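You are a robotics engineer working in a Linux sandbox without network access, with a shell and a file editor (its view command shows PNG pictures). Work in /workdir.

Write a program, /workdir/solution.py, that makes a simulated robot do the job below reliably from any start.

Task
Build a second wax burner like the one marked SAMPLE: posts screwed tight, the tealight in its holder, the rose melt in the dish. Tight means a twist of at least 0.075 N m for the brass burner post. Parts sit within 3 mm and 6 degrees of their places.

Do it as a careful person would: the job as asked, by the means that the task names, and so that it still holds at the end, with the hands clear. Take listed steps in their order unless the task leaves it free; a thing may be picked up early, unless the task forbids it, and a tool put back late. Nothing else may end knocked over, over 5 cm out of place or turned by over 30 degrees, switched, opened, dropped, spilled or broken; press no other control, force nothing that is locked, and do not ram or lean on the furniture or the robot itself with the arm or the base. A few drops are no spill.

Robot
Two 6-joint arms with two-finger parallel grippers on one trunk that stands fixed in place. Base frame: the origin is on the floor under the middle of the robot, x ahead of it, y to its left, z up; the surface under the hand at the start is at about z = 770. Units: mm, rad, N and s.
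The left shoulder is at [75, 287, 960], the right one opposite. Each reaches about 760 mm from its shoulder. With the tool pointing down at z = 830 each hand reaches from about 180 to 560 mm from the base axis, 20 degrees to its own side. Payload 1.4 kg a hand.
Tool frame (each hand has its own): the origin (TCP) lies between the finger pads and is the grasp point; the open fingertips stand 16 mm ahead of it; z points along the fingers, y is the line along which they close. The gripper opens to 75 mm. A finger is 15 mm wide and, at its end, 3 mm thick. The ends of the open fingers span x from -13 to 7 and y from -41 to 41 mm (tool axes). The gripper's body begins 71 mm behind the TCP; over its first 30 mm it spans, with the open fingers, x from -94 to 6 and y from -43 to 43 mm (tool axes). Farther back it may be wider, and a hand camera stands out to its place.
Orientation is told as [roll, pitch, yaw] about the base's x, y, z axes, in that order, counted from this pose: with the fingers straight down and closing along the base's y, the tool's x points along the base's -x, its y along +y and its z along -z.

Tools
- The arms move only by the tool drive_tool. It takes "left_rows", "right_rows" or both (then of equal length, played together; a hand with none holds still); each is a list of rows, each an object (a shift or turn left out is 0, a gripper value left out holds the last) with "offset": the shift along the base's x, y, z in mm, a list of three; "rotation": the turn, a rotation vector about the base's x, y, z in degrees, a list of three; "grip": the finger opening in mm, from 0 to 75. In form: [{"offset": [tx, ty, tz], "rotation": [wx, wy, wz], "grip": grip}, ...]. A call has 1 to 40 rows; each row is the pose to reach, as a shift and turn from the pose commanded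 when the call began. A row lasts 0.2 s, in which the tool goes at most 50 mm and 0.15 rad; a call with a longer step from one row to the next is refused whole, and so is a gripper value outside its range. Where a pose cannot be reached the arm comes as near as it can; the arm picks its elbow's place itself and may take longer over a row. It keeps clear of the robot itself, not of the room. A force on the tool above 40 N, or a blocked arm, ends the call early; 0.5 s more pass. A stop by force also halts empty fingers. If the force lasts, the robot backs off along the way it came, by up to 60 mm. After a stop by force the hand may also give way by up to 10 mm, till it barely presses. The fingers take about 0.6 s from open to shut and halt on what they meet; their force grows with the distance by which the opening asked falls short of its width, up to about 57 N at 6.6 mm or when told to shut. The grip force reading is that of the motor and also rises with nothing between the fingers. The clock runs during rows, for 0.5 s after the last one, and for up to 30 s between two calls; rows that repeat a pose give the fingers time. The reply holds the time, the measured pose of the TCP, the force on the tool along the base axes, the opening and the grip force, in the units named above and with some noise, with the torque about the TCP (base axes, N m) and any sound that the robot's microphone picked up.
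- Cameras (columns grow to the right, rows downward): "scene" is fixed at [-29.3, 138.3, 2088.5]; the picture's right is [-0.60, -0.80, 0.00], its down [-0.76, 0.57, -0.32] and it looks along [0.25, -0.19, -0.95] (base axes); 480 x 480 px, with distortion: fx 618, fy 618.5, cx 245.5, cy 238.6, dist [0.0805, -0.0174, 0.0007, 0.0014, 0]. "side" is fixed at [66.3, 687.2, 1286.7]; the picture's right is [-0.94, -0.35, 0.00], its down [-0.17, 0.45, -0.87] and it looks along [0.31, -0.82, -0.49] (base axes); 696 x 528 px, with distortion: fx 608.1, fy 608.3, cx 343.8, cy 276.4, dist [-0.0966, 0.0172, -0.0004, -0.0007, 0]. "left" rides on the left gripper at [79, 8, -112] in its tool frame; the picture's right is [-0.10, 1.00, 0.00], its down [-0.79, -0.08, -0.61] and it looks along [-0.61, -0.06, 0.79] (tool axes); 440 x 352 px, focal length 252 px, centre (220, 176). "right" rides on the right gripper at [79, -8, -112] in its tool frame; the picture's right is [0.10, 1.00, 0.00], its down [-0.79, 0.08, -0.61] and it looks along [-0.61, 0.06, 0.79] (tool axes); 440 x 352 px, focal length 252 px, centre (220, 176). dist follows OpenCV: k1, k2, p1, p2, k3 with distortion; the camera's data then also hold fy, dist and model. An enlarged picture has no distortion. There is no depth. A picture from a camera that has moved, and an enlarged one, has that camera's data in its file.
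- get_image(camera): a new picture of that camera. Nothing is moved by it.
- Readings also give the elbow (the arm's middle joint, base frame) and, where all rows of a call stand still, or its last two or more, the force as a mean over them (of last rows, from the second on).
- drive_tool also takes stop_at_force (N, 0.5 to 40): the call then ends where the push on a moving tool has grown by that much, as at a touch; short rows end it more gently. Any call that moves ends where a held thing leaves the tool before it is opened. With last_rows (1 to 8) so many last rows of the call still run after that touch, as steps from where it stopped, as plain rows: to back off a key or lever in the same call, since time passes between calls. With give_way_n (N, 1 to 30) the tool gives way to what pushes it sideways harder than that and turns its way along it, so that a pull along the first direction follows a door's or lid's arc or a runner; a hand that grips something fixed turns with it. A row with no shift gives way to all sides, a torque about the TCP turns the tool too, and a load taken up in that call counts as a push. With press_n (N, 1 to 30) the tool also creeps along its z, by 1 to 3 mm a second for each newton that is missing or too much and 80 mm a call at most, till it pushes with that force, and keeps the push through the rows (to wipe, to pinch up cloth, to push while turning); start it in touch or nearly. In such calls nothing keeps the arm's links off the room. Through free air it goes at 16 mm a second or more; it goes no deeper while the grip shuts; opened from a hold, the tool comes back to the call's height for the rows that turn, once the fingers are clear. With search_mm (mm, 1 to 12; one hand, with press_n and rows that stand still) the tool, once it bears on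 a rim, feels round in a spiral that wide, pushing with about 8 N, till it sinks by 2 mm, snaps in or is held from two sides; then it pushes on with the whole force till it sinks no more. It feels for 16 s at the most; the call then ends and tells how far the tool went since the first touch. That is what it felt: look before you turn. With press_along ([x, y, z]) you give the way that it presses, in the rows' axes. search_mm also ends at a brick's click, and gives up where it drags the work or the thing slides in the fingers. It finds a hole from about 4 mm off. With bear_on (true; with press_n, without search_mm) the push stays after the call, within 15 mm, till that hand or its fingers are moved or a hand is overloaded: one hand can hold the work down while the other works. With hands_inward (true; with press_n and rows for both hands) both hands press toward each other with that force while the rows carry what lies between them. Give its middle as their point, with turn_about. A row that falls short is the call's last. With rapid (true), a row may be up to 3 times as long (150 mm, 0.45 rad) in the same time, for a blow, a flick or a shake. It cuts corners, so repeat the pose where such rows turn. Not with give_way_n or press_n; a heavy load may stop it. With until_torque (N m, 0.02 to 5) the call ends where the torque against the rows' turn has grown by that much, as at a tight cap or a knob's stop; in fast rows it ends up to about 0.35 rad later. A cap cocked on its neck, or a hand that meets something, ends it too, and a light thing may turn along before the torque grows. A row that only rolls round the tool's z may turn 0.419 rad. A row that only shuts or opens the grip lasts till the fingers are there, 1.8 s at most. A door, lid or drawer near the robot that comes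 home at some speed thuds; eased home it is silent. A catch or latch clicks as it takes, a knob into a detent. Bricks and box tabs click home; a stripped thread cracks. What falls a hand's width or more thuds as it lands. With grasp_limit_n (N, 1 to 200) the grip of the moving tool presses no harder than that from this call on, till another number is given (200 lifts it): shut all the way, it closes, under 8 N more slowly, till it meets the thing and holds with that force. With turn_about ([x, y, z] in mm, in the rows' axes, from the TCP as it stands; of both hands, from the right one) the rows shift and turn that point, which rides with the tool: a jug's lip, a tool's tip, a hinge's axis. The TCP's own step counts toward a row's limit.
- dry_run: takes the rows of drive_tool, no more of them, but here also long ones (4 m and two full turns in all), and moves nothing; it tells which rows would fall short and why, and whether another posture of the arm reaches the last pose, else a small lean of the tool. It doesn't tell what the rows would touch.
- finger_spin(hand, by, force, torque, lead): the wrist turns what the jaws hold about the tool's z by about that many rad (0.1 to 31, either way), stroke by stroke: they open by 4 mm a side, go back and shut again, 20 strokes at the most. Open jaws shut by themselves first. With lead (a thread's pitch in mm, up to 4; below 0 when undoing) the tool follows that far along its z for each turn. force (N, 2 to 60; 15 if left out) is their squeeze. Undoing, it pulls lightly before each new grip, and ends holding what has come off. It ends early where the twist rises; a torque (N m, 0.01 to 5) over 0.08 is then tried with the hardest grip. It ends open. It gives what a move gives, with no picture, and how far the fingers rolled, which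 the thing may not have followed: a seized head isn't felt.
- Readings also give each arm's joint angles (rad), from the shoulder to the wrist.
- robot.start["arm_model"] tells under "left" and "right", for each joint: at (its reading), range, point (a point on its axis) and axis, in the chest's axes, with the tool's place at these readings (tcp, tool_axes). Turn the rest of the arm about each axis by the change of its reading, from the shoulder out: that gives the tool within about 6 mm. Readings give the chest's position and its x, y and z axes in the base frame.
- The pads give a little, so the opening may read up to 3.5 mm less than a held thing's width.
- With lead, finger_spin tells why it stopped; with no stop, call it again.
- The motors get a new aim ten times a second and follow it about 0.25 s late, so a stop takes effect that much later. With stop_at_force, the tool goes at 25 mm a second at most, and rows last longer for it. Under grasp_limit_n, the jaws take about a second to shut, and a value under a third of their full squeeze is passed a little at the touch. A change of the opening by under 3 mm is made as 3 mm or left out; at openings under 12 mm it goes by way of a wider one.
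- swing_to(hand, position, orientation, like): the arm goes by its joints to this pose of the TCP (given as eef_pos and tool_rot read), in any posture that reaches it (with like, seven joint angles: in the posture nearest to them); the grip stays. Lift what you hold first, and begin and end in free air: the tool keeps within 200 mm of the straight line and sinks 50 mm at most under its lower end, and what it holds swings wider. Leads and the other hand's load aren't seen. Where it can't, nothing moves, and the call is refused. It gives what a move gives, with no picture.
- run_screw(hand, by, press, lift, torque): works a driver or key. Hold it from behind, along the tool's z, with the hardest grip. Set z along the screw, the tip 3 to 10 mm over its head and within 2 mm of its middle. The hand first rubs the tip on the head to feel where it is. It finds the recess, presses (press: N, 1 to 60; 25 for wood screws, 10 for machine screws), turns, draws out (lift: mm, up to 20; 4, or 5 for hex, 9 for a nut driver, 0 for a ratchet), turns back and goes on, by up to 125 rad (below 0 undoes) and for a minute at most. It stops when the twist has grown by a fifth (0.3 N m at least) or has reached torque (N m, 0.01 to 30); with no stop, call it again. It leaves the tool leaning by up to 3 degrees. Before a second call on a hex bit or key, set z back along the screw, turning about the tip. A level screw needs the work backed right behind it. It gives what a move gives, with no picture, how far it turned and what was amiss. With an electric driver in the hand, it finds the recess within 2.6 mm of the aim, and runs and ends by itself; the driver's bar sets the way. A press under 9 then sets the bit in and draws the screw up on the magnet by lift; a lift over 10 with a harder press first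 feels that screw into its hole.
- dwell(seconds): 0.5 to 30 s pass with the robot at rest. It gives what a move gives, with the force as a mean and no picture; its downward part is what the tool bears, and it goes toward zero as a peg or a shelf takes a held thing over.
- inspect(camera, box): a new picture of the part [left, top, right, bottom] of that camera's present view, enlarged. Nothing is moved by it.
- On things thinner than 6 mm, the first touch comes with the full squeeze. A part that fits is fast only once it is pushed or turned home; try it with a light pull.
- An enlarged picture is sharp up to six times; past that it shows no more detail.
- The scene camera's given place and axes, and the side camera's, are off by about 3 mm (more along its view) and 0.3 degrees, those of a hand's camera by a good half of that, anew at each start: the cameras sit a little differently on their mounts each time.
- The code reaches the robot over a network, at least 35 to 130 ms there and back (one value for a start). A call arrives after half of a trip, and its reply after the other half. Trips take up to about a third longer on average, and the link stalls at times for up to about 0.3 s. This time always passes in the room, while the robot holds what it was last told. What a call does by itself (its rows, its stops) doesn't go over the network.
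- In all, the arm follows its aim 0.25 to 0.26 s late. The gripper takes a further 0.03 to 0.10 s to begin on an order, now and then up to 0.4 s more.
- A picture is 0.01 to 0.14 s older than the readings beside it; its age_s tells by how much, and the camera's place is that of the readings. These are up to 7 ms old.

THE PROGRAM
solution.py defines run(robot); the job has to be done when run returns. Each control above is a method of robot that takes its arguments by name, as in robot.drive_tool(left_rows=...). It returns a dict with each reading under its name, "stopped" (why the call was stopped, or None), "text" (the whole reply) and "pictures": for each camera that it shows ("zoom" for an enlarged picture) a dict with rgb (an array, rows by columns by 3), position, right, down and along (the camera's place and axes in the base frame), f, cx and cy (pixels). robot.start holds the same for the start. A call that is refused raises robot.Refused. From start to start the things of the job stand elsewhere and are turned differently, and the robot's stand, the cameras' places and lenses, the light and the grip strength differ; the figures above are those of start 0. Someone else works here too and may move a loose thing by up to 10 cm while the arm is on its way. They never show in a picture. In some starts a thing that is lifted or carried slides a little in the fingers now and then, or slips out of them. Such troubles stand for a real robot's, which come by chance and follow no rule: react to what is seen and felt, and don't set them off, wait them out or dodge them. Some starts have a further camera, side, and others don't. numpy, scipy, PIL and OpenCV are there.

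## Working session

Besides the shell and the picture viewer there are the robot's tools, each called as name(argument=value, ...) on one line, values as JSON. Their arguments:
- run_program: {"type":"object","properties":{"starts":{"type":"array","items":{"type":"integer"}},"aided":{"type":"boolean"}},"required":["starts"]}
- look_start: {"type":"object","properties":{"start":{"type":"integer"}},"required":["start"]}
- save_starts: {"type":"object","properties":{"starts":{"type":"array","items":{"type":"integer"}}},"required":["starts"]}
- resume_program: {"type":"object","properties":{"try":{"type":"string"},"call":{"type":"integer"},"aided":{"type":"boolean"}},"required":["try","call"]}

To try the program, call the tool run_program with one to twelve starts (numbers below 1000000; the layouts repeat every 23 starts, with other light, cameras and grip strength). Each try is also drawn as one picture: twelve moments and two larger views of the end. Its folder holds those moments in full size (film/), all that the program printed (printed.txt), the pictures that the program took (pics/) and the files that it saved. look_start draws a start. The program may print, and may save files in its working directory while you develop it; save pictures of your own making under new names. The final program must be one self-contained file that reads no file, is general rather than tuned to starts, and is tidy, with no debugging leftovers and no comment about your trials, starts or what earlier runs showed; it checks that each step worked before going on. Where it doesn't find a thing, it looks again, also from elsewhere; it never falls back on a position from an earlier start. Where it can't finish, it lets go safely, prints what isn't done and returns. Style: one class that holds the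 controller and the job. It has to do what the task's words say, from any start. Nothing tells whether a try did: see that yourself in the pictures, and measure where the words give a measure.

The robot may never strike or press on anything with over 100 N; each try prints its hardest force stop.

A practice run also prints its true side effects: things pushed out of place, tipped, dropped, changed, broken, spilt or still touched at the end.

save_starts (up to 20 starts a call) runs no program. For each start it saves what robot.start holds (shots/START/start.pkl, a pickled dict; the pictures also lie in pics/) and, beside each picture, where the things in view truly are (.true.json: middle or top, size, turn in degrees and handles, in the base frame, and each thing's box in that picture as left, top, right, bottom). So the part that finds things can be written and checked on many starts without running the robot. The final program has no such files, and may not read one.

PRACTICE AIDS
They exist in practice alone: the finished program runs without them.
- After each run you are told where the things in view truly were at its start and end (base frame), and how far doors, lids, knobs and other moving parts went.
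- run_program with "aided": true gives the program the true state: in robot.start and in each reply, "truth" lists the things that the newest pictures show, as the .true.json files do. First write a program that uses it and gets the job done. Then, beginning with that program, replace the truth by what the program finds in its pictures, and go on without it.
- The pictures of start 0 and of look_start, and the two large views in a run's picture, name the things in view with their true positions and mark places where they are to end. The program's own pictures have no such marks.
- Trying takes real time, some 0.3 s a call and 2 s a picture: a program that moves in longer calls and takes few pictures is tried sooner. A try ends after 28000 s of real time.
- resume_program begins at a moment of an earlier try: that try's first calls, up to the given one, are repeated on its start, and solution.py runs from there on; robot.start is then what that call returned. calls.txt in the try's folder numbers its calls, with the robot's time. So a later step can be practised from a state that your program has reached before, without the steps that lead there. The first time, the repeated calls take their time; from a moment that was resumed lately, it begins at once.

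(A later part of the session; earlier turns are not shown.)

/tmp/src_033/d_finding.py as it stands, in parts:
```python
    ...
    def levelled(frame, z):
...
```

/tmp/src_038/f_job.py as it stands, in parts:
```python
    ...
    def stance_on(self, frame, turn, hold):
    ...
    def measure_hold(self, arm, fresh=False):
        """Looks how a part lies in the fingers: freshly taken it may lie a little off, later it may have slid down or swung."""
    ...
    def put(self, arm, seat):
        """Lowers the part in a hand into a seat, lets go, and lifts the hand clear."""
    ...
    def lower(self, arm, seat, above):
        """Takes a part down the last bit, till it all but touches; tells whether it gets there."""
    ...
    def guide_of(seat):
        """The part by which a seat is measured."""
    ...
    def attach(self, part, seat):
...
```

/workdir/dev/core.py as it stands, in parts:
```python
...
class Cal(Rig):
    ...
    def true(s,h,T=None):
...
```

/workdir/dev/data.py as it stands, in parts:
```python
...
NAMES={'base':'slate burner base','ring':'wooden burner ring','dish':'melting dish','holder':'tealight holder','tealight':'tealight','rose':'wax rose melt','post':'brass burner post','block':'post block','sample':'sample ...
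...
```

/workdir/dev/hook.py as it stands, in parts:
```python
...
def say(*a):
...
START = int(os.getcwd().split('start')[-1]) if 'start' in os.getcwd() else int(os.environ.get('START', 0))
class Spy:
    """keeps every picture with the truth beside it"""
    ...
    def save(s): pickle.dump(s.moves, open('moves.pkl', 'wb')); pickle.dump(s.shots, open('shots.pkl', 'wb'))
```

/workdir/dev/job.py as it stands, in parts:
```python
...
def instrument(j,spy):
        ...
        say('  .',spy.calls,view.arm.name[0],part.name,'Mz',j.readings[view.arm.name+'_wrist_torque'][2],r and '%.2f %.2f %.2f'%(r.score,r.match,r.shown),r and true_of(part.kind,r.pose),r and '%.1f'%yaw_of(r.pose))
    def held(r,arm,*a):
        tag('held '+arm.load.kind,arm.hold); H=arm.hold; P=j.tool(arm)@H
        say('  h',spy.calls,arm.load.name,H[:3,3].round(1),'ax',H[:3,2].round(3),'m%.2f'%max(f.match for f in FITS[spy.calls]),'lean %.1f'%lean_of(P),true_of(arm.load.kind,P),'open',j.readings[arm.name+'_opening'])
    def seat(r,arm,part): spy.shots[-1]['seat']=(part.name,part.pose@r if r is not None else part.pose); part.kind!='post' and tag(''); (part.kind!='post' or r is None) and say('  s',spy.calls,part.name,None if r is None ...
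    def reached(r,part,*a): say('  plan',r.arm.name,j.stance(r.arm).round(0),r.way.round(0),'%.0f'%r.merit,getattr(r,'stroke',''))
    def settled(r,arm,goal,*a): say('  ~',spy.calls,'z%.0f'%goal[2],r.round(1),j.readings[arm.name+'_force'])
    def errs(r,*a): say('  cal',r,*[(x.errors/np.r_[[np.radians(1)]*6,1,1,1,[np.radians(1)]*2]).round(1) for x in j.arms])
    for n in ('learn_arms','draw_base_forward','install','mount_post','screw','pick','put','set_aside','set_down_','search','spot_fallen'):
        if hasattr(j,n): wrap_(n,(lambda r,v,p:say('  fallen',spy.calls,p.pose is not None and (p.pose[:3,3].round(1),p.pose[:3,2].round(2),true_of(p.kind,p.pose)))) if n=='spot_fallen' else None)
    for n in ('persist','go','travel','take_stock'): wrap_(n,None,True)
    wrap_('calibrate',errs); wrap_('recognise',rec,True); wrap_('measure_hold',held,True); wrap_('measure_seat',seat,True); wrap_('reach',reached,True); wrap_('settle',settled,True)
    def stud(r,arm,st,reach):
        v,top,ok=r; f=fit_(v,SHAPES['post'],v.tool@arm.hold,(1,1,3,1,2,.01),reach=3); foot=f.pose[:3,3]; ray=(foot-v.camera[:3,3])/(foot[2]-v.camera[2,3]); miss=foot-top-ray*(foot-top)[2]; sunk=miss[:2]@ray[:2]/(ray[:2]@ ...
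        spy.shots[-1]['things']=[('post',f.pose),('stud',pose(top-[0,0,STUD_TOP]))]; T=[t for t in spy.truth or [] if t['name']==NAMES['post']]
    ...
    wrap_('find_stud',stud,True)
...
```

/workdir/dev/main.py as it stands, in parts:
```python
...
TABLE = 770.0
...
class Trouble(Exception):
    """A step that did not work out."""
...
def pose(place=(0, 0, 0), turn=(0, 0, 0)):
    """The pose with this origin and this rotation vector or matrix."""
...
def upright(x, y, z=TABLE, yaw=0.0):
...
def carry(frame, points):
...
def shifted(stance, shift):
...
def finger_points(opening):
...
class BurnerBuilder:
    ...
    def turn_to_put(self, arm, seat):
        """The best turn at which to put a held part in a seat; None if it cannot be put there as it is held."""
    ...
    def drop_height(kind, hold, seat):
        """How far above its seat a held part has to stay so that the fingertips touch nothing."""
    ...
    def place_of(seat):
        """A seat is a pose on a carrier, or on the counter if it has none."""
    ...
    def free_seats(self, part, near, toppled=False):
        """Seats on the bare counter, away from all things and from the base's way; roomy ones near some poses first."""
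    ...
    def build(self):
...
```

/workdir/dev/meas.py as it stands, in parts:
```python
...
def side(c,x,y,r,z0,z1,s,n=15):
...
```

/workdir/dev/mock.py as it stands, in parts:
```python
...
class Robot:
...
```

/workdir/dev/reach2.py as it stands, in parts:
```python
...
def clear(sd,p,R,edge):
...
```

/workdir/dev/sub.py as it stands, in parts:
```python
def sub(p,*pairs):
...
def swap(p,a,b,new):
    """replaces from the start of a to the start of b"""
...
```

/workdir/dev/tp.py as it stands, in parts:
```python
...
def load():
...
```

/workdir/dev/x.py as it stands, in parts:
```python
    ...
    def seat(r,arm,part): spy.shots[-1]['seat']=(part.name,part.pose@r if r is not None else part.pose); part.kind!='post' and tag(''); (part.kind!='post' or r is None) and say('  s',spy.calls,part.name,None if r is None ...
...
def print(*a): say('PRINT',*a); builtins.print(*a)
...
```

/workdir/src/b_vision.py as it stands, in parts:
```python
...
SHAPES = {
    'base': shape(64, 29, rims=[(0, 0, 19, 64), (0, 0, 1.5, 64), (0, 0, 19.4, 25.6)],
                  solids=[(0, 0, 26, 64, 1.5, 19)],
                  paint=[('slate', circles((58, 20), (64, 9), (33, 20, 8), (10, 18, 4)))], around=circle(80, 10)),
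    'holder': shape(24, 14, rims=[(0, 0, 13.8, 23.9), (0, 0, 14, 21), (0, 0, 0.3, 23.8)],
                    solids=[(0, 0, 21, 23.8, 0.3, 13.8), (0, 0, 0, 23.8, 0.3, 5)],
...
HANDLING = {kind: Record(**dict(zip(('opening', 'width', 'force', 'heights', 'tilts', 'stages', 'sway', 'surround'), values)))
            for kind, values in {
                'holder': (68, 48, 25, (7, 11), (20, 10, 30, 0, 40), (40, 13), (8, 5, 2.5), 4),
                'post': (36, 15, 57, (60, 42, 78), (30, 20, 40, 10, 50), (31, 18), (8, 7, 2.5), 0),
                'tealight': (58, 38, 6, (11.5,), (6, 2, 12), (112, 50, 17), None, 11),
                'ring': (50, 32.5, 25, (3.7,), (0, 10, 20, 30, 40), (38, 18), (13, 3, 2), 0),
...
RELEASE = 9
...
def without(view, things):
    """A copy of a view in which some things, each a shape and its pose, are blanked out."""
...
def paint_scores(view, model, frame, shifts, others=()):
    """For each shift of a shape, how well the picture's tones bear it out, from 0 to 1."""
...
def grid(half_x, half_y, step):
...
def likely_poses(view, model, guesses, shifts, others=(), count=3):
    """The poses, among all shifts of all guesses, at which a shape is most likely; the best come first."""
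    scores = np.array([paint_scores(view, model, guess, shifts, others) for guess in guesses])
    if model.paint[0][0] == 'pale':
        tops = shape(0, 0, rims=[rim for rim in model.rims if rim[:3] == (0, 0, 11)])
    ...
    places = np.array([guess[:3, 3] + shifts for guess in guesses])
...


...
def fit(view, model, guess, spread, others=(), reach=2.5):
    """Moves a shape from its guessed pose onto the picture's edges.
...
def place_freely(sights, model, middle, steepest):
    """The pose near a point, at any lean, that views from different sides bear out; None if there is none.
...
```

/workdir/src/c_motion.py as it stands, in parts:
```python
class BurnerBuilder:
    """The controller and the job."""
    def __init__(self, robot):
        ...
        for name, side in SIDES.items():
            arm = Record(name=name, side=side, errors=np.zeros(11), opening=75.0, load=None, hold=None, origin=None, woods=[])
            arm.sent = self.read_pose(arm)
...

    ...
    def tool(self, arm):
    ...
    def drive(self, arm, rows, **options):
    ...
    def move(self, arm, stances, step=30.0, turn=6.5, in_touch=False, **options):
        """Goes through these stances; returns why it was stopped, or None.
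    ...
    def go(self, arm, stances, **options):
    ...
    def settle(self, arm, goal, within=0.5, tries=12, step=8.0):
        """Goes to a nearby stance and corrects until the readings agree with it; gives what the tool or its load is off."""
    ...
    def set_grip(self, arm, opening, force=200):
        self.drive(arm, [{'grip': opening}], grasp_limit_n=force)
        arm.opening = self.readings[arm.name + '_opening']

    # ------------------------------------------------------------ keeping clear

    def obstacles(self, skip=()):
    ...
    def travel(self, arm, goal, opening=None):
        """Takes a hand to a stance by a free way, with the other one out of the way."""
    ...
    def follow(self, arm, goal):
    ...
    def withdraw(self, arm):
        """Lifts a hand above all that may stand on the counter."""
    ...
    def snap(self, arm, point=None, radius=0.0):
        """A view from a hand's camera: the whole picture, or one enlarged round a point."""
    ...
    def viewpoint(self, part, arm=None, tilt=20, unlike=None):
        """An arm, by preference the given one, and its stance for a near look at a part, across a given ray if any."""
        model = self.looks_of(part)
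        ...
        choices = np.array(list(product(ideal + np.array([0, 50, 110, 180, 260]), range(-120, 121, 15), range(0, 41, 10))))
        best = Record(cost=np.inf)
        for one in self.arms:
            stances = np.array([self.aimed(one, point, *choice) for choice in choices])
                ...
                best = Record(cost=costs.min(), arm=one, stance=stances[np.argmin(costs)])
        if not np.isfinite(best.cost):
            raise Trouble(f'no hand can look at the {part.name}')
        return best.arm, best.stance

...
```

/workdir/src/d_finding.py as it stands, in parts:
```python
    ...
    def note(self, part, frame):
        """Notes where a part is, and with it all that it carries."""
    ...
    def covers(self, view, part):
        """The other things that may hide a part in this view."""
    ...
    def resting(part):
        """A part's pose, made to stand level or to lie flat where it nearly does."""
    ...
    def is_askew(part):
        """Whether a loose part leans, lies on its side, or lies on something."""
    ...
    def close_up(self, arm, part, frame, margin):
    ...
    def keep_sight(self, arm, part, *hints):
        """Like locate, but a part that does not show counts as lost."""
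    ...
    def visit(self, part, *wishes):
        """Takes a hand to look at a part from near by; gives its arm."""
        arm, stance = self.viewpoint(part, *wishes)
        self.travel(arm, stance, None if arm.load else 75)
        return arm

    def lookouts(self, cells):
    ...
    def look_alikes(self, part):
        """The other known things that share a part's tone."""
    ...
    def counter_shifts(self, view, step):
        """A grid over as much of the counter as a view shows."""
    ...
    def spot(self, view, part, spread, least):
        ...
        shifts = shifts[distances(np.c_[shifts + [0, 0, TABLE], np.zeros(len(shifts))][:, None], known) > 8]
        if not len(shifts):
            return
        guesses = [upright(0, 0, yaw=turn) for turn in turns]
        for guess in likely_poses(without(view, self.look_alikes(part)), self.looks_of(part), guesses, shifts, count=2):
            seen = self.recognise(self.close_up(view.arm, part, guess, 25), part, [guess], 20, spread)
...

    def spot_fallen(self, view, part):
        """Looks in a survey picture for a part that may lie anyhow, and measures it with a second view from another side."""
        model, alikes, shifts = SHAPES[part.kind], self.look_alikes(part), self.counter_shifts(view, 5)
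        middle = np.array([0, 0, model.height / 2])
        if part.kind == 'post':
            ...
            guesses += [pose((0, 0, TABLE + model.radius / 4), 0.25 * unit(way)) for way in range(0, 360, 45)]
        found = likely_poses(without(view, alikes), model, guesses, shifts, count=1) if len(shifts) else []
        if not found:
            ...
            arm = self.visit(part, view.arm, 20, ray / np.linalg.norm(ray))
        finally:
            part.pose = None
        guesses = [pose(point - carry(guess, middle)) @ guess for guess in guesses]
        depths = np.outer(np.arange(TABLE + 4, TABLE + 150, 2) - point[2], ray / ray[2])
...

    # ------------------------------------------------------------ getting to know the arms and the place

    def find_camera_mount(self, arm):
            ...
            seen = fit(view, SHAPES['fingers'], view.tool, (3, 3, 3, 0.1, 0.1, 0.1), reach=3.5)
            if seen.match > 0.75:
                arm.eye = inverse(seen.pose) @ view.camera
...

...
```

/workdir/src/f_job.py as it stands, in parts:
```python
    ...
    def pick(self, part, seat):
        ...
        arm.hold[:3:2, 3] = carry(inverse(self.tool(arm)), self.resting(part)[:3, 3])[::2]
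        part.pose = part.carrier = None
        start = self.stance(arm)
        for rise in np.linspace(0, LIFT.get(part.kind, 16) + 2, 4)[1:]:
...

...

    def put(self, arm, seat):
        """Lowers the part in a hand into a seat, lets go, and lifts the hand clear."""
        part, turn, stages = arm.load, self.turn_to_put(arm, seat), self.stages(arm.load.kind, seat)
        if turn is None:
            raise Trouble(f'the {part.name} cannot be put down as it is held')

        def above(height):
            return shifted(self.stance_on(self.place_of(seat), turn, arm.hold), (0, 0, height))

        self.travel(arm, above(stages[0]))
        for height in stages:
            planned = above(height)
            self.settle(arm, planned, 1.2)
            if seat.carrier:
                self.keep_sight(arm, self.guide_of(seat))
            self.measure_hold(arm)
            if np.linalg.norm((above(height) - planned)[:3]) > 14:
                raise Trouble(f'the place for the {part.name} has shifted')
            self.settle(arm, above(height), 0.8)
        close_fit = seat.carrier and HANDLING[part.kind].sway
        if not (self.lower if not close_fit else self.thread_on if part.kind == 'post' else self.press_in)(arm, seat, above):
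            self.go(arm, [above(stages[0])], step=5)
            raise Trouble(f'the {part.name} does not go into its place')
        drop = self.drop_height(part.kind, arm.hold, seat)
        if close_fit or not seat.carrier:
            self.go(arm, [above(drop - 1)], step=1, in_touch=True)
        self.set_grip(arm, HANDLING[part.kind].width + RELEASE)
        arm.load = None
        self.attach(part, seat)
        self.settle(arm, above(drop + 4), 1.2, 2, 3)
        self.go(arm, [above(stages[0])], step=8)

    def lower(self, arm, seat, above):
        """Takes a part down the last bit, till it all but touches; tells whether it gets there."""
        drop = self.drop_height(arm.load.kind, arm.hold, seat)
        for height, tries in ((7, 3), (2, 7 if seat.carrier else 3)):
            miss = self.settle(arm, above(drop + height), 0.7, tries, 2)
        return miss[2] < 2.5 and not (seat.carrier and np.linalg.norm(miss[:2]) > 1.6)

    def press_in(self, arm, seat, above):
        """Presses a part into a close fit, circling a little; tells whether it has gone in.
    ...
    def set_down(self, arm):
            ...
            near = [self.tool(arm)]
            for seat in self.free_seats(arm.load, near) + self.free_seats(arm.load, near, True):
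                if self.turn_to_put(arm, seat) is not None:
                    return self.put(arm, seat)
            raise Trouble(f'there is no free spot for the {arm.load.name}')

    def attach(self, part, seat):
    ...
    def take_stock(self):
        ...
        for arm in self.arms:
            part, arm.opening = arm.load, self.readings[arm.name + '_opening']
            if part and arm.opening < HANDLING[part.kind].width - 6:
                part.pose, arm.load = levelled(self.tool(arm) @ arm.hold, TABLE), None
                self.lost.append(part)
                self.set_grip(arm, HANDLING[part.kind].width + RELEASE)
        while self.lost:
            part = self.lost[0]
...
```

```bash
cd /workdir/dev; cat > /tmp/e.py <<'E'
from sub import *
swap('d_finding.py',"        found = likely_poses(without(view, alikes), model, guesses, shifts, count=1) if","    # ------------------------------------------------------------ getting to know",'''        for guess in likely_poses(without(view, alikes), model, guesses, shifts, count=1) if len(shifts) else ():
            part.pose, found = guess, None
            try:
                found = self.look_across(view, part, [pose(carry(guess, middle) - carry(one, middle)) @ one for one in guesses])
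            finally:
                part.pose = found

    def look_across(self, view, part, guesses):
        """The pose of a part that a view shows, from a second view across the first; None if that does not bear it out."""
        model, middle = SHAPES[part.kind], (0, 0, SHAPES[part.kind].height / 2)
        point = carry(part.pose, middle)
        first, ray = self.close_up(view.arm, part, part.pose, 35), point - view.camera[:3, 3]
        arm, stance = self.viewpoint(part, view.arm, 20, ray / np.linalg.norm(ray))
        if arm is None:
            return None
        self.travel(arm, stance, None if arm.load else 75)
        depths = np.outer(np.arange(TABLE + 4, TABLE + 150, 2) - point[2], ray / ray[2])
        for guess in likely_poses(without(self.snap(arm), self.look_alikes(part)), model, guesses, depths, count=1):
            sights = [(one, self.covers(one, part)) for one in (first, self.close_up(arm, part, guess, 35))]
            found = place_freely(sights, model, carry(guess, middle), 50 if part.kind == 'ring' else 180)
            if found is not None:
                return found
        self.withdraw(arm)
        return None

''')
sub('d_finding.py',
('''        """Looks in a survey picture for a part that may lie anyhow, and measures it with a second view from another side."""
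        model, alikes, shifts = SHAPES[part.kind], self.look_alikes(part), self.counter_shifts(view, 5)
''','''        """Looks in a survey picture for a part that may lie anyhow."""
        model, shifts = SHAPES[part.kind], self.counter_shifts(view, 5)
'''),
('''likely_poses(without(view, alikes), model, guesses, shifts, count=1) if len(shifts) else ():''','''likely_poses(without(view, self.look_alikes(part)), model, guesses, shifts, count=1):'''),
('''            finally:
                part.pose = found
''','''            finally:
                self.note(part, found)
'''),
('''        arm, stance = self.viewpoint(part, *wishes)
''','''        arm, stance = self.viewpoint(part, *wishes)
        if arm is None:
            raise Trouble(f'no hand can look at the {part.name}')
'''),
('''        if not len(shifts):
            return
        guesses = [upright(0, 0, yaw=turn)''','''        guesses = [upright(0, 0, yaw=turn)'''))
sub('b_vision.py',('''    scores = np.array([paint_scores(view, model, guess, shifts, others) for guess in guesses])
''','''    if not len(shifts):
        return []
    scores = np.array([paint_scores(view, model, guess, shifts, others) for guess in guesses])
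'''))
sub('c_motion.py',("        best = Record(cost=np.inf)\n","        best = Record(cost=np.inf, arm=None, stance=None)\n"),
('''        if not np.isfinite(best.cost):
            raise Trouble(f'no hand can look at the {part.name}')
''',''),
('''"""An arm, by preference the given one, and its stance for a near look at a part, across a given ray if any."""''',
 '''"""An arm that can, by preference the given one, and its stance for a near look at a part, across a given ray if any."""'''))

swap('f_job.py','    def put(self, arm, seat):','    def lower(self, arm, seat, above):','''    def put(self, arm, seat):
        """Lowers the part in a hand into a seat, lets go, and lifts the hand clear."""
        part, turn, top = arm.load, self.turn_to_put(arm, seat), self.stages(arm.load.kind, seat)[0]
        if turn is None:
            raise Trouble(f'the {part.name} cannot be put down as it is held')

        def above(height):
            return shifted(self.stance_on(self.place_of(seat), turn, arm.hold), (0, 0, height))

        self.travel(arm, above(top))
        try:
            self.descend(arm, seat, above)
        except Trouble:
            if not seat.carrier:
                self.let_go(arm)
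            raise
        drop = self.drop_height(part.kind, arm.hold, seat)
        if HANDLING[part.kind].sway or not seat.carrier:
            self.go(arm, [above(drop - 1)], step=1, in_touch=True)
        self.set_grip(arm, HANDLING[part.kind].width + RELEASE)
        arm.load = None
        self.attach(part, seat)
        self.settle(arm, above(drop + 4), 1.2, 2, 3)
        self.go(arm, [above(top)], step=8)

    def descend(self, arm, seat, above):
        """Takes a part down into a seat, looking at both on the way; above gives the stance for a height over the seat."""
        part, stages = arm.load, self.stages(arm.load.kind, seat)
        for height in stages:
            planned = above(height)
            self.settle(arm, planned, 1.2)
            if seat.carrier:
                self.keep_sight(arm, self.guide_of(seat))
            self.measure_hold(arm)
            if np.linalg.norm((above(height) - planned)[:3]) > 14:
                raise Trouble(f'the place for the {part.name} has shifted')
            self.settle(arm, above(height), 0.8)
        close_fit = seat.carrier and HANDLING[part.kind].sway
        if not (self.lower if not close_fit else self.thread_on if part.kind == 'post' else self.press_in)(arm, seat, above):
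            if seat.carrier:
                self.go(arm, [above(stages[0])], step=5)
            raise Trouble(f'the {part.name} does not go into its place')

    def let_go(self, arm):
        """Lowers a part whose hold is in doubt till it bears on something, and leaves it there to be looked for."""
        part, start = arm.load, self.stance(arm)
        depth = carry(self.tool(arm), finger_points(arm.opening))[:, 2].min() - TABLE - 3
        for height in np.arange(0, -depth, -4.0) if self.is_gripping(arm) else ():
            if self.move(arm, [shifted(start, (0, 0, height))], step=2) or self.stance(arm)[2] > start[2] + height + 5:
                break
        self.set_grip(arm, HANDLING[part.kind].width + RELEASE)
        part.pose, arm.load = levelled(self.tool(arm) @ arm.hold, TABLE), None
        self.lost.append(part)

    def is_gripping(self, arm):
        return self.readings[arm.name + '_opening'] > HANDLING[arm.load.kind].width - 6

''')
sub('f_job.py',
('''            part, arm.opening = arm.load, self.readings[arm.name + '_opening']
            if part and arm.opening < HANDLING[part.kind].width - 6:
                part.pose, arm.load = levelled(self.tool(arm) @ arm.hold, TABLE), None
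                self.lost.append(part)
                self.set_grip(arm, HANDLING[part.kind].width + RELEASE)
''','''            arm.opening = self.readings[arm.name + '_opening']
            if arm.load and not self.is_gripping(arm):
                self.let_go(arm)
'''),
('''        part.pose = part.carrier = None
''','''        arm.origin = [] if part.carrier or self.is_askew(part) else [Record(carrier=None, local=self.resting(part))]
        part.pose = part.carrier = None
'''),
('''            for seat in self.free_seats(arm.load, near) + self.free_seats(arm.load, near, True):
                if self.turn_to_put(arm, seat) is not None:
                    return self.put(arm, seat)
            raise Trouble(f'there is no free spot for the {arm.load.name}')
''','''            for seat in self.free_seats(arm.load, near) + arm.origin + self.free_seats(arm.load, near, True):
                if self.turn_to_put(arm, seat) is not None:
                    return self.put(arm, seat)
            self.let_go(arm)
            raise Trouble(f'there is no free spot for the {self.lost[-1].name}')
'''))
sub('c_motion.py',("origin=None,","origin=[],"))
E
PYTHONPATH=. python3 /tmp/e.py; ./mk job; cat plantest.py | head -70
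```

```text
2103 solution.py
from data import *
import mock,time
LAY=pickle.load(open('/workdir/dev/lay.pkl','rb'))
def setup(n,rng=None):
    j=BurnerBuilder(mock.Robot(n))
    for k,(x,y,yaw) in LAY[n].items(): j.parts[k].pose=upright(x,y,770,yaw)
    j.find_camera_mount=lambda a:None; j.search=lambda *a,**k:None; j.calibrate=lambda *a:True
    j.note(j.parts['block'],j.parts['block'].pose); j.lay_out()
    if rng is not None:
        for a in j.arms: a.errors=rng.normal(size=11)*np.r_[np.radians([0.4, 0.5, 0.7, 2.5, 2.5, 2.5]), 6, 6, 3, np.radians([0.3, 0.5])]
    return j
def simulate(n,seed=None):
    rng=None if seed is None else np.random.default_rng(seed+1000*n)
    t0=time.time(); j=setup(n,rng); out=[f'{n:2d}']
    def nudge(p):
        if rng is None or p.carrier or rng.random()>.15: return
        for _ in range(30):
            q=p.pose[:3,3]+rng.uniform(30,100)*unit(rng.uniform(0,360))
            if q[0]>j.counter[0,0]+SHAPES[p.kind].radius+5 and distances(np.r_[q+[0,0,5],SHAPES[p.kind].radius][None,None],j.obstacles({'counter',p.name}))[0]>15:
                j.note(p,upright(*q[:2],770,yaw_of(p.pose))); out.append(f'*{p.name[:2]}{q[:2].astype(int)}'); return
    def pick(p,seat):
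        pl=j.plan_transfer(p,seat)
        if pl is None: raise Trouble(f'{p.name}:NONE')
        s=j.stance_on(p.pose,pl.turn,pl.hold); out.append(f'{"" if seat.carrier else "~"}{p.name[:2]}:{pl.arm.name[0]}{s[4]:.0f}/{pl.merit:.0f}')
        p.carrier,p.local=seat.carrier,seat.local; j.note(p,j.place_of(seat)); return pl.arm
    def drag():
        sh=(j.work-j.base.pose)[:3,3]; pl=j.plan_drag(sh); out.append(f'drag{j.work[:2,3].astype(int)}:{pl.arm.name[0]}/{pl.merit:.0f}'); j.note(j.base,pose(sh)@j.base.pose)
    def screw(p,stud):
        pl=j.plan_strokes(p); out.append(f'({pl.arm.name[0]}{pl.stroke})')
        if rng is not None: j.note(j.base,p.pose@upright(0,0,0,-rng.uniform(0,25))@inverse(p.local))
    j.pick,j.put,j.drag,j.screw,j.sits=pick,lambda *a:None,drag,screw,lambda *a:True
    try:
        j.draw_base_forward(); nudge(j.parts['holder']); j.install(j.parts['holder'])
        for stud in STUDS: j.mount_post(stud)
        for name in('tealight','ring','dish','rose'): nudge(j.parts[name]); j.install(j.parts[name])
    except Trouble as e: out.append('FAIL '+str(e)+str(j.base.pose[:2,3].round())+'%.0f'%yaw_of(j.base.pose))
    print(*out,'%.0fs'%(time.time()-t0),flush=True); return j
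if __name__=='__main__':
    for a in sys.argv[1:]: simulate(*map(int,a.split(':')))
```

```bash
cd /workdir/dev; (OMP_NUM_THREADS=1 python3 plantest.py $(for i in $(seq 0 2 22); do echo $i:5; done) 13 > /tmp/p1.txt 2>&1 &) ; OMP_NUM_THREADS=1 timeout 570 python3 plantest.py $(for i in $(seq 1 2 22); do echo $i:5; done) 13:1 > /tmp/p2.txt 2>&1; sleep 20; sort -n /tmp/p1.txt /tmp/p2.txt | sed -E 's/ po:[^ ]+ \([lr][0-9]+\)//g' | cut -c1-190
```

```text
 0 drag[355 -80]:r/52 ho:r20/32 te:r2/22 ri:r10/31 di:r20/31 *ro[440 286] ro:l25/31 10s
 1 drag[385  80]:r/50 ho:r20/32 ~te:r40/29 te:l2/20 ri:r40/29 di:l20/30 ro:l15/32 10s
 2 ~te:l6/32 drag[335 -40]:l/52 ho:l20/32 te:l2/21 ri:r10/31 di:l30/28 ro:l35/27 15s
 3 drag[335   0]:l/48 ho:r40/29 te:r2/21 ri:r10/30 di:l20/31 ro:l15/31 13s
 4 ~te:l6/32 drag[355 -60]:l/45 ho:r20/32 *te[347  95] te:l2/19 *ri[ 410 -204] ri:r10/30 di:l20/31 ro:r15/32 13s
 5 drag[385 -60]:r/47 ho:r20/32 ~te:r40/29 te:r2/21 *ri[ 483 -171] ri:r10/31 *di[566  88] di:l30/27 ~ro:l40/27 ro:l35/30 15s
 6 drag[355  40]:l/45 ho:r20/32 *te[354 -96] te:l2/21 ri:r10/30 di:r20/31 ro:l35/29 13s
 7 ~di:l20/32 drag[355  80]:r/47 ho:l20/32 ~te:r6/32 te:l2/21 ri:r20/30 di:l20/31 ro:l15/32 15s
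 8 drag[355  80]:r/52 ho:r20/32 te:r2/18 ri:r10/30 *di[471 -84] di:r20/29 ro:l15/32 10s
 9 drag[355 -80]:l/42 ho:r20/32 ~te:r53/28 te:r2/20 ri:r10/31 di:l20/31 ro:r15/32 10s
10 drag[385 -60]:l/51 ho:l20/32 te:r2/21 ri:r10/30 di:l20/31 ro:l15/32 9s
11 ~te:r6/32 drag[355 -60]:r/44 ho:l40/28 te:r2/21 *ri[ 396 -264] ri:r-0/31 di:l20/31 ro:l15/32 13s
12 ~ho:r20/31 drag[335  40]:r/45 ho:r20/32 te:r2/21 ri:r10/31 di:l20/31 ro:l15/32 12s
13 ~ri:r-0/28 ~di:r20/32 ~te:r40/30 drag[ 485 -220]:r/45 ~ho:l53/28 ho:r30/31 ~te:r53/28 te:r2/21 ri:r20/30 di:r20/31 ~ro:l35/30 ro:r35/30 12s
13 ~ri:r30/27 ~di:r20/32 ~te:r40/30 drag[ 485 -220]:r/45 ~ho:l53/27 ho:r30/31 ~te:r53/28 te:r2/20 ri:r30/29 di:r20/30 ~ro:l35/30 ro:r35/30 11s
13 ~ri:r30/27 ~di:r20/32 ~te:r40/30 drag[ 485 -220]:r/45 ~ho:l53/28 ho:r30/31 ~te:r53/28 te:r2/21 ri:r30/30 di:r20/32 ~ro:l35/30 ro:r35/30 11s
14 ~di:l20/32 ~ho:r20/32 drag[ 355 -100]:r/42 ho:r20/32 te:r2/22 ri:r10/30 di:l20/31 ro:l15/31 14s
15 ~ho:r30/31 drag[355 -80]:r/50 ho:r30/31 te:r2/22 ri:r-0/32 *di[313 165] di:r20/32 ro:l25/29 15s
16 *ho[579 -82] ho:l40/28 te:r2/22 ri:r10/30 *di[377 138] di:l20/31 ro:l15/32 8s
17 ~ho:l20/32 drag[385 -60]:r/51 ho:l20/32 te:r2/22 ri:r10/30 di:l20/31 ro:l35/29 13s
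18 ~di:r20/32 drag[355 -60]:l/52 ho:r20/31 *te[ 291 -219] te:r2/22 ri:r10/31 di:r20/31 ro:l25/29 15s
19 ~di:r20/32 ~ho:l20/32 drag[335  20]:l/45 ho:r20/32 *te[ 377 -299] te:r2/22 ri:r10/30 di:l20/31 *ro[459 437] ro:l35/19 17s
20 ~di:l20/32 drag[355  40]:r/48 ho:l20/32 *te[ 309 -131] te:r2/22 ri:r10/30 *di[341 205] di:l20/31 *ro[365 406] ro:l15/32 12s
21 ~di:r20/32 drag[385 -60]:l/52 *ho[395 119] ho:r20/32 te:r2/21 ri:r10/31 *di[ 357 -195] di:r20/31 *ro[370 272] ro:l15/32 12s
22 ~te:r6/32 drag[355  40]:r/46 ho:r20/32 te:r2/21 ri:r-0/30 di:r30/29 ro:l15/32 14s
```

```bash
cd /workdir/dev; for r in ../runs/036_* ../runs/038_*; do ./lg $r 2>/dev/null | grep -A60 'pick ring' | grep -m1 ' plan' | cut -c1-80 | sed "s|^|$(basename $r)|"; done 2>/dev/null
```

```text
036_start244 plan right [ 412. -306. 787. 39. 0. -0.] [ 0. 0. 48.] 29 
036_start256 plan right [ 421. -131. 787. 70. -0. -0.] [ 0. 0. 48.] 27 
036_start259 plan right [ 458. -243. 787. 7. 20. 0.] [ 0. 0. 48.] 31 
036_start260 plan right [ 469. -199. 787. 9. 20. -0.] [ 0. 0. 48.] 31 
036_start269 plan right [ 391. -204. 788. 60. -0. 0.] [ 0. 0. 48.] 29 
036_start271 plan right [ 405. -186. 787. 43. -0. 0.] [ 0. 0. 48.] 29 
036_start272 plan left [456. -61. 789. -19. 20. 0.] [ 0. 0. 48.] 29 
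036_start274 plan right [ 469. -344. 788. -53. -0. 0.] [ 0. 0. 48.] 27 
038_start286 plan right [ 476. -223. 787. 74. -0. 0.] [ 0. 0. 48.] 23 
038_start289 plan right [ 540. -201. 787. 77. -0. 0.] [ 0. 0. 48.] 21 
038_start291 plan right [ 349. -210. 788. 18. 20. -0.] [ 0. 0. 48.] 31 
038_start296 plan right [ 408. -230. 787. 37. -0. 0.] [ 0. 0. 48.] 30 
038_start298 plan right [ 400. -314. 788. -10. 0. -0.] [ 0. 0. 48.] 28 
```

save_starts(starts=[1001,1002,1003,1004,1005,1006,1007,1008,1009,1010,1011,1012,1013,1014,1015,1016,1017,1018,1019,1020])

```text
shots/1001: start.pkl, pics/000_scene.true.json, pics/000_right.true.json, pics/000_left.true.json, pics/000_side.true.json
shots/1002: start.pkl, pics/000_scene.true.json, pics/000_right.true.json, pics/000_left.true.json, pics/000_side.true.json
shots/1003: start.pkl, pics/000_scene.true.json, pics/000_right.true.json, pics/000_left.true.json, pics/000_side.true.json
shots/1004: start.pkl, pics/000_scene.true.json, pics/000_right.true.json, pics/000_left.true.json, pics/000_side.true.json
shots/1005: start.pkl, pics/000_scene.true.json, pics/000_right.true.json, pics/000_left.true.json, pics/000_side.true.json
shots/1006: start.pkl, pics/000_scene.true.json, pics/000_right.true.json, pics/000_left.true.json, pics/000_side.true.json
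shots/1007: start.pkl, pics/000_scene.true.json, pics/000_right.true.json, pics/000_left.true.json, pics/000_side.true.json
shots/1008: start.pkl, pics/000_scene.true.json, pics/000_right.true.json, pics/000_left.true.json, pics/000_side.true.json
shots/1009: start.pkl, pics/000_scene.true.json, pics/000_right.true.json, pics/000_left.true.json, pics/000_side.true.json
shots/1010: start.pkl, pics/000_scene.true.json, pics/000_right.true.json, pics/000_left.true.json, pics/000_side.true.json
shots/1011: start.pkl, pics/000_scene.true.json, pics/000_right.true.json, pics/000_left.true.json, pics/000_side.true.json
shots/1012: start.pkl, pics/000_scene.true.json, pics/000_right.true.json, pics/000_left.true.json, pics/000_side.true.json
shots/1013: start.pkl, pics/000_scene.true.json, pics/000_right.true.json, pics/000_left.true.json, pics/000_side.true.json
shots/1014: start.pkl, pics/000_scene.true.json, pics/000_right.true.json, pics/000_left.true.json, pics/000_side.true.json
shots/1015: start.pkl, pics/000_scene.true.json, pics/000_right.true.json, pics/000_left.true.json, pics/000_side.true.json
shots/1016: start.pkl, pics/000_scene.true.json, pics/000_right.true.json, pics/000_left.true.json, pics/000_side.true.json
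shots/1017: start.pkl, pics/000_scene.true.json, pics/000_right.true.json, pics/000_left.true.json, pics/000_side.true.json
shots/1018: start.pkl, pics/000_scene.true.json, pics/000_right.true.json, pics/000_left.true.json, pics/000_side.true.json
shots/1019: start.pkl, pics/000_scene.true.json, pics/000_right.true.json, pics/000_left.true.json, pics/000_side.true.json
shots/1020: start.pkl, pics/000_scene.true.json, pics/000_right.true.json, pics/000_left.true.json, pics/000_side.true.json
```

save_starts(starts=[1021,1022,1023,1024,1025,1026,1027,1028,1029,1030,1031,1032,1033,1034,1035,1036,1037,1038,1039,1040])

```text
shots/1021: start.pkl, pics/000_scene.true.json, pics/000_right.true.json, pics/000_left.true.json, pics/000_side.true.json
shots/1022: start.pkl, pics/000_scene.true.json, pics/000_right.true.json, pics/000_left.true.json, pics/000_side.true.json
shots/1023: start.pkl, pics/000_scene.true.json, pics/000_right.true.json, pics/000_left.true.json, pics/000_side.true.json
shots/1024: start.pkl, pics/000_scene.true.json, pics/000_right.true.json, pics/000_left.true.json, pics/000_side.true.json
shots/1025: start.pkl, pics/000_scene.true.json, pics/000_right.true.json, pics/000_left.true.json, pics/000_side.true.json
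shots/1026: start.pkl, pics/000_scene.true.json, pics/000_right.true.json, pics/000_left.true.json, pics/000_side.true.json
shots/1027: start.pkl, pics/000_scene.true.json, pics/000_right.true.json, pics/000_left.true.json, pics/000_side.true.json
shots/1028: start.pkl, pics/000_scene.true.json, pics/000_right.true.json, pics/000_left.true.json, pics/000_side.true.json
shots/1029: start.pkl, pics/000_scene.true.json, pics/000_right.true.json, pics/000_left.true.json, pics/000_side.true.json
shots/1030: start.pkl, pics/000_scene.true.json, pics/000_right.true.json, pics/000_left.true.json, pics/000_side.true.json
shots/1031: start.pkl, pics/000_scene.true.json, pics/000_right.true.json, pics/000_left.true.json, pics/000_side.true.json
shots/1032: start.pkl, pics/000_scene.true.json, pics/000_right.true.json, pics/000_left.true.json, pics/000_side.true.json
shots/1033: start.pkl, pics/000_scene.true.json, pics/000_right.true.json, pics/000_left.true.json, pics/000_side.true.json
shots/1034: start.pkl, pics/000_scene.true.json, pics/000_right.true.json, pics/000_left.true.json, pics/000_side.true.json
shots/1035: start.pkl, pics/000_scene.true.json, pics/000_right.true.json, pics/000_left.true.json, pics/000_side.true.json
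shots/1036: start.pkl, pics/000_scene.true.json, pics/000_right.true.json, pics/000_left.true.json, pics/000_side.true.json
shots/1037: start.pkl, pics/000_scene.true.json, pics/000_right.true.json, pics/000_left.true.json, pics/000_side.true.json
shots/1038: start.pkl, pics/000_scene.true.json, pics/000_right.true.json, pics/000_left.true.json, pics/000_side.true.json
shots/1039: start.pkl, pics/000_scene.true.json, pics/000_right.true.json, pics/000_left.true.json, pics/000_side.true.json
shots/1040: start.pkl, pics/000_scene.true.json, pics/000_right.true.json, pics/000_left.true.json, pics/000_side.true.json
```

save_starts(starts=[1041,1042,1043,1044,1045,1046,1047,1048,1049,1050,1051,1052,1053,1054,1055,1056,1057,1058,1059,288])

```text
shots/1041: start.pkl, pics/000_scene.true.json, pics/000_right.true.json, pics/000_left.true.json, pics/000_side.true.json
shots/1042: start.pkl, pics/000_scene.true.json, pics/000_right.true.json, pics/000_left.true.json, pics/000_side.true.json
shots/1043: start.pkl, pics/000_scene.true.json, pics/000_right.true.json, pics/000_left.true.json, pics/000_side.true.json
shots/1044: start.pkl, pics/000_scene.true.json, pics/000_right.true.json, pics/000_left.true.json, pics/000_side.true.json
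shots/1045: start.pkl, pics/000_scene.true.json, pics/000_right.true.json, pics/000_left.true.json, pics/000_side.true.json
shots/1046: start.pkl, pics/000_scene.true.json, pics/000_right.true.json, pics/000_left.true.json, pics/000_side.true.json
shots/1047: start.pkl, pics/000_scene.true.json, pics/000_right.true.json, pics/000_left.true.json, pics/000_side.true.json
shots/1048: start.pkl, pics/000_scene.true.json, pics/000_right.true.json, pics/000_left.true.json, pics/000_side.true.json
shots/1049: start.pkl, pics/000_scene.true.json, pics/000_right.true.json, pics/000_left.true.json, pics/000_side.true.json
shots/1050: start.pkl, pics/000_scene.true.json, pics/000_right.true.json, pics/000_left.true.json, pics/000_side.true.json
shots/1051: start.pkl, pics/000_scene.true.json, pics/000_right.true.json, pics/000_left.true.json, pics/000_side.true.json
shots/1052: start.pkl, pics/000_scene.true.json, pics/000_right.true.json, pics/000_left.true.json, pics/000_side.true.json
shots/1053: start.pkl, pics/000_scene.true.json, pics/000_right.true.json, pics/000_left.true.json, pics/000_side.true.json
shots/1054: start.pkl, pics/000_scene.true.json, pics/000_right.true.json, pics/000_left.true.json, pics/000_side.true.json
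shots/1055: start.pkl, pics/000_scene.true.json, pics/000_right.true.json, pics/000_left.true.json, pics/000_side.true.json
shots/1056: start.pkl, pics/000_scene.true.json, pics/000_right.true.json, pics/000_left.true.json, pics/000_side.true.json
shots/1057: start.pkl, pics/000_scene.true.json, pics/000_right.true.json, pics/000_left.true.json, pics/000_side.true.json
shots/1058: start.pkl, pics/000_scene.true.json, pics/000_right.true.json, pics/000_left.true.json, pics/000_side.true.json
shots/1059: start.pkl, pics/000_scene.true.json, pics/000_right.true.json, pics/000_left.true.json, pics/000_side.true.json
shots/288: start.pkl, pics/000_scene.true.json, pics/000_right.true.json, pics/000_left.true.json, pics/000_side.true.json
```

```bash
cd /workdir/dev; cat mock.py; head -c 700 ../shots/1001/pics/000_left.true.json; ls ../shots | wc -l
```

```text
"""kinematic stand-in for the robot, to catch crashes offline"""
import sys,os,pickle,numpy as np,runpy,time
from scipy.spatial.transform import Rotation as Ro
from core import *
class Robot:
    class Refused(Exception): pass
    def __init__(s,n):
        s.start=pickle.load(open(f'/workdir/shots/{n%23}/start.pkl','rb')); s.r={k:v for k,v in s.start.items() if k!='pictures'}
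        s.T={h:read_pose(s.r,h) for h in('left','right')}; s.M={h:inv(s.T[h])@cam_pose(s.start['pictures'][h]) for h in s.T}; s.t=0;s.n=0
    def drive_tool(s,left_rows=None,right_rows=None,**k):
        h='left' if left_rows else 'right'; rows=left_rows or right_rows; A=s.T[h]; last=A; assert len(rows)<=40
        for w in rows:
            B=pose(A[:3,3]+w.get('offset',[0,0,0]),rot(np.radians(w.get('rotation',[0,0,0])))@A[:3,:3])
            assert np.linalg.norm(B[:3,3]-last[:3,3])<=50 and np.linalg.norm(rotvec(B[:3,:3]@last[:3,:3].T))<=.15; last=B
            if 'grip' in w: s.r[h+'_opening']=w['grip']
        s.T[h]=last; s.t+=.2*len(rows)+.6; s.n+=1
        s.r[h+'_eef_pos']=last[:3,3]; s.r[h+'_tool_rot']=Ro.from_matrix(last[:3,:3]@DOWN).as_euler('xyz'); s.r['stopped']=None; s.r['clock']=s.t
        return dict(s.r)
    def get_image(s,camera):
        p=dict(s.start['pictures'][camera]); C=s.T[camera]@s.M[camera]; p.update(position=C[:3,3],right=C[:3,0],down=C[:3,1],along=C[:3,2]); return dict(pictures={camera:p},truth=[])
    def inspect(s,camera,box):
        assert min(box)>=0 and box[2]<=440 and box[3]<=352
        return dict(pictures={'zoom':s.get_image(camera)['pictures'][camera]},truth=[])
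if __name__=='__main__':
    os.makedirs('/tmp/mock',exist_ok=True); os.chdir('/tmp/mock')
    for n in map(int,sys.argv[1:]):
        os.environ['START']=str(n); open('log.txt','w'); r=Robot(n); t=time.time(); runpy.run_path('/workdir/solution.py')['run'](r); sys.stdout.write(f'{n} robot {r.t:.0f}s calls {r.n} cpu {time.time()-t:.1f}\n')
{"time_s": 0.0, "things": [{"name": "slate burner base", "centre": [406.0, 24.0, 784.0], "size": [128.0, 128.0, 29.0], "yaw": -90.0, "tilt": 0, "foot_top_z": [770.0, 799.0], "box": [21, 87, 126, 173]}, {"name": "tealight holder", "centre": [299.0, 14.0, 777.0], "size": [48.0, 48.0, 14.0], "yaw": -81.0, "tilt": 0, "foot_top_z": [770.0, 784.0], "box": [0, 28, 51, 76]}, {"name": "tealight", "centre": [345.0, -314.0, 778.0], "size": [38.0, 38.0, 17.0], "yaw": -174.0, "tilt": 0, "foot_top_z": [770.0, 787.0]}, {"name": "wooden burner ring", "centre": [379.0, -146.0, 776.0], "size": [120.0, 120.0, 11.0], "yaw": -132.0, "tilt": 0, "foot_top_z": [770.0, 781.0]}, {"name": "melting dish", "centre": [3983
```

```bash
cd /workdir/dev; cat > cams.py <<'E'
from data import *
import json,mock
rows=[]
for n in map(int,sys.argv[1:]):
    r=mock.Robot(0); r.start=pickle.load(open(f'/workdir/shots/{n}/start.pkl','rb')); r.r={k:v for k,v in r.start.items() if k!='pictures'}
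    r.get_image=lambda camera:dict(pictures={camera:r.start['pictures'][camera]})
    j=BurnerBuilder(r)
    for arm in j.arms:
        v=j.snap(arm); w=j.snap(arm); w.free[2:-2,2:-2]=1
        m=fit(w,SHAPES['fingers'],w.tool,(3,3,3,.1,.1,.1),reach=3.5).match
        rgb=r.start['pictures'][arm.name]['rgb']; g=rgb.mean(2).astype(np.float32); noise=np.median(np.abs(g-cv2.GaussianBlur(g,(0,0),1))[v.free>0])
        out={}
        for t in json.load(open(f'/workdir/shots/{n}/pics/000_{arm.name}.true.json'))['things']:
            k=[k for k in NAMES if NAMES[k]==t['name']]
            if not k or 'box' not in t or k[0] in('sample','post','block'): continue
            k=k[0]; b=t['box']
            if b[0]<6 or b[1]<6 or b[2]>434 or v.free[b[1]:b[3],b[0]:b[2]].mean()<.97: continue
            f=upright(*t['centre'][:2],770); sh=grid(50,50,3); sc=paint_scores(v,SHAPES[k],f,sh)
            out[k]=round(float(sc.max()),2)
        rows.append((n,arm.name[0],round(m,2),v.wood.round(2),round(float(noise),1),round(float((rgb.max(2)>=254)[v.free>0].mean()),2),out))
pickle.dump(rows,open('/tmp/cams.pkl','wb'))
W=np.array([r[3] for r in rows]); print('wood',W.min(0),W.mean(0),W.max(0)); print('noise',np.percentile([r[4] for r in rows],[0,50,90,100]),'sat',np.percentile([r[5] for r in rows],[0,50,90,100]),'mount',np.sort([r[2] for r in rows])[:8])
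for k in('base','ring','dish','holder','tealight','rose'):
    s=sorted((r[6][k],r[0],r[1]) for r in rows if k in r[6]); print(k,len(s),'median',s[len(s)//2][0],s[:5])
for name,key in(('dark',lambda r:r[3][0]),('bright',lambda r:-r[3][0]),('green',lambda r:r[3][1]),('red',lambda r:-r[3][1]),('blue',lambda r:r[3][2]),('yellow',lambda r:-r[3][2]),('noisy',lambda r:-r[4]),('soft',lambda r:r[4]),('sat',lambda r:-r[5]),('mount',lambda r:r[2])):
    print(name,[(r[0],r[1],r[0]%23,round(float(key(r)),2)) for r in sorted(rows,key=key)[:3]])
E
python3 cams.py $(seq 1001 1059) 288 | tr -d "'"
```

```text
wood [-1.16 -0.02  0.17] [-0.58  0.19  0.28] [-0.35  0.27  0.34]
noise [0.5 1.1 1.5 2.2] sat [0.   0.   0.01 0.11] mount [0.78 0.79 0.8  0.82 0.82 0.83 0.83 0.84]
base 5 median 0.93 [(0.88, 1039, r), (0.92, 1035, l), (0.93, 1001, l), (0.97, 1053, r), (0.99, 1051, r)]
ring 6 median 0.97 [(0.92, 1012, r), (0.92, 1021, r), (0.92, 1054, r), (0.97, 1038, l), (0.97, 1044, r)]
dish 73 median 0.75 [(0.56, 288, r), (0.57, 1024, r), (0.58, 1002, r), (0.6, 1020, r), (0.6, 1040, l)]
holder 58 median 0.71 [(0.53, 1021, l), (0.56, 1015, l), (0.56, 1017, r), (0.56, 1040, r), (0.57, 1028, r)]
tealight 50 median 0.97 [(0.44, 1004, r), (0.66, 1027, r), (0.71, 1050, r), (0.72, 1012, r), (0.77, 1043, r)]
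rose 62 median 0.72 [(0.5, 1005, l), (0.55, 1018, r), (0.55, 1043, l), (0.56, 1003, l), (0.57, 1020, l)]
dark [(1003, l, 14, -1.16), (1034, l, 22, -1.01), (1029, l, 17, -0.94)]
bright [(1005, r, 16, 0.35), (1031, r, 19, 0.35), (1018, r, 6, 0.38)]
green [(288, l, 12, -0.02), (1059, l, 1, 0.06), (1033, l, 21, 0.13)]
red [(1042, l, 7, -0.27), (1032, r, 20, -0.25), (1050, r, 15, -0.25)]
blue [(288, l, 12, 0.17), (1010, r, 21, 0.21), (1059, l, 1, 0.21)]
yellow [(1047, l, 12, -0.34), (1014, r, 2, -0.33), (1032, r, 20, -0.33)]
noisy [(1029, r, 17, -2.2), (1033, l, 21, -2.0), (1005, r, 16, -1.8)]
soft [(1026, l, 14, 0.5), (1017, l, 5, 0.6), (1028, l, 16, 0.6)]
sat [(1023, r, 11, -0.11), (1014, r, 2, -0.04), (1031, r, 19, -0.03)]
mount [(1058, r, 0, 0.78), (1034, r, 22, 0.79), (1006, l, 17, 0.8)]
```

```bash
cd /workdir/dev; sed -i 's/if seen.match > 0.75:/if seen.match > 0.72:/' ../src/d_finding.py; cat > drops_body.py <<'E'
DROPS={1058:('post',0),1059:('post',1),1014:('post',2),1016:('post',0),1017:('post',2),1021:('post',1),1003:('tealight',3),1029:('ring',3),1023:('holder',0),1033:('post',2)}
def run(robot):
    spy=Spy(robot); j=spy.job=BurnerBuilder(spy); instrument(j,spy)
    rng=np.random.default_rng(START); todo=[DROPS[START]] if START in DROPS else []; drive=j.drive; follow=j.follow; armed=[0]
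    def follow_(arm,goal):
        armed[0]=arm.load and (arm.load.kind,sum(p.done for p in j.parts.values())) in todo
        try: return follow(arm,goal)
        finally: armed[0]=0
    def drive_(arm,rows,**o):
        if not armed[0] or len(rows)<6: return drive(arm,rows,**o)
        k=int(rng.integers(2,min(14,len(rows)-3))); rows=rows[:k+3]; kind=arm.load.kind; todo.pop(); armed[0]=0
        rows[k]['grip']=min(75,HANDLING[kind].width+12); drive(arm,rows); drive(arm,[{'grip':0}]); say('DROP',kind,'row',k,(j.tool(arm)@arm.hold)[:3,3].round())
        return 'the held thing left the tool'
    j.follow,j.drive=follow_,drive_
    try: j.build(); say('END',j.readings['clock'])
    except Exception: say(traceback.format_exc())
    spy.save()
E
sed -i "s/'set_down_','search'/'let_go','search'/" job.py; ./mkx drops; python3 mock.py 0 2>&1 | tail -3; tail -3 /tmp/mock/log.txt | cut -c1-200
```

```text
2120 solution.py
Stopped: the views of the base do not agree. Not done: measuring the arms, finding the parts, making room for the work, measuring the arms at the work, the holder, post 1, post 2, post 3, the tealight, the ring, the dish, the rose
0 robot 618s calls 203 cpu 43.5
476 !!! learn_arms Trouble('the views of the base do not agree')
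PRINT Stopped: the views of the base do not agree. Not done: measuring the arms, finding the parts, making room for the work, measuring the arms at the work, the holder, post 1, post 2, post 3, the te
END 618.4000000000002
```

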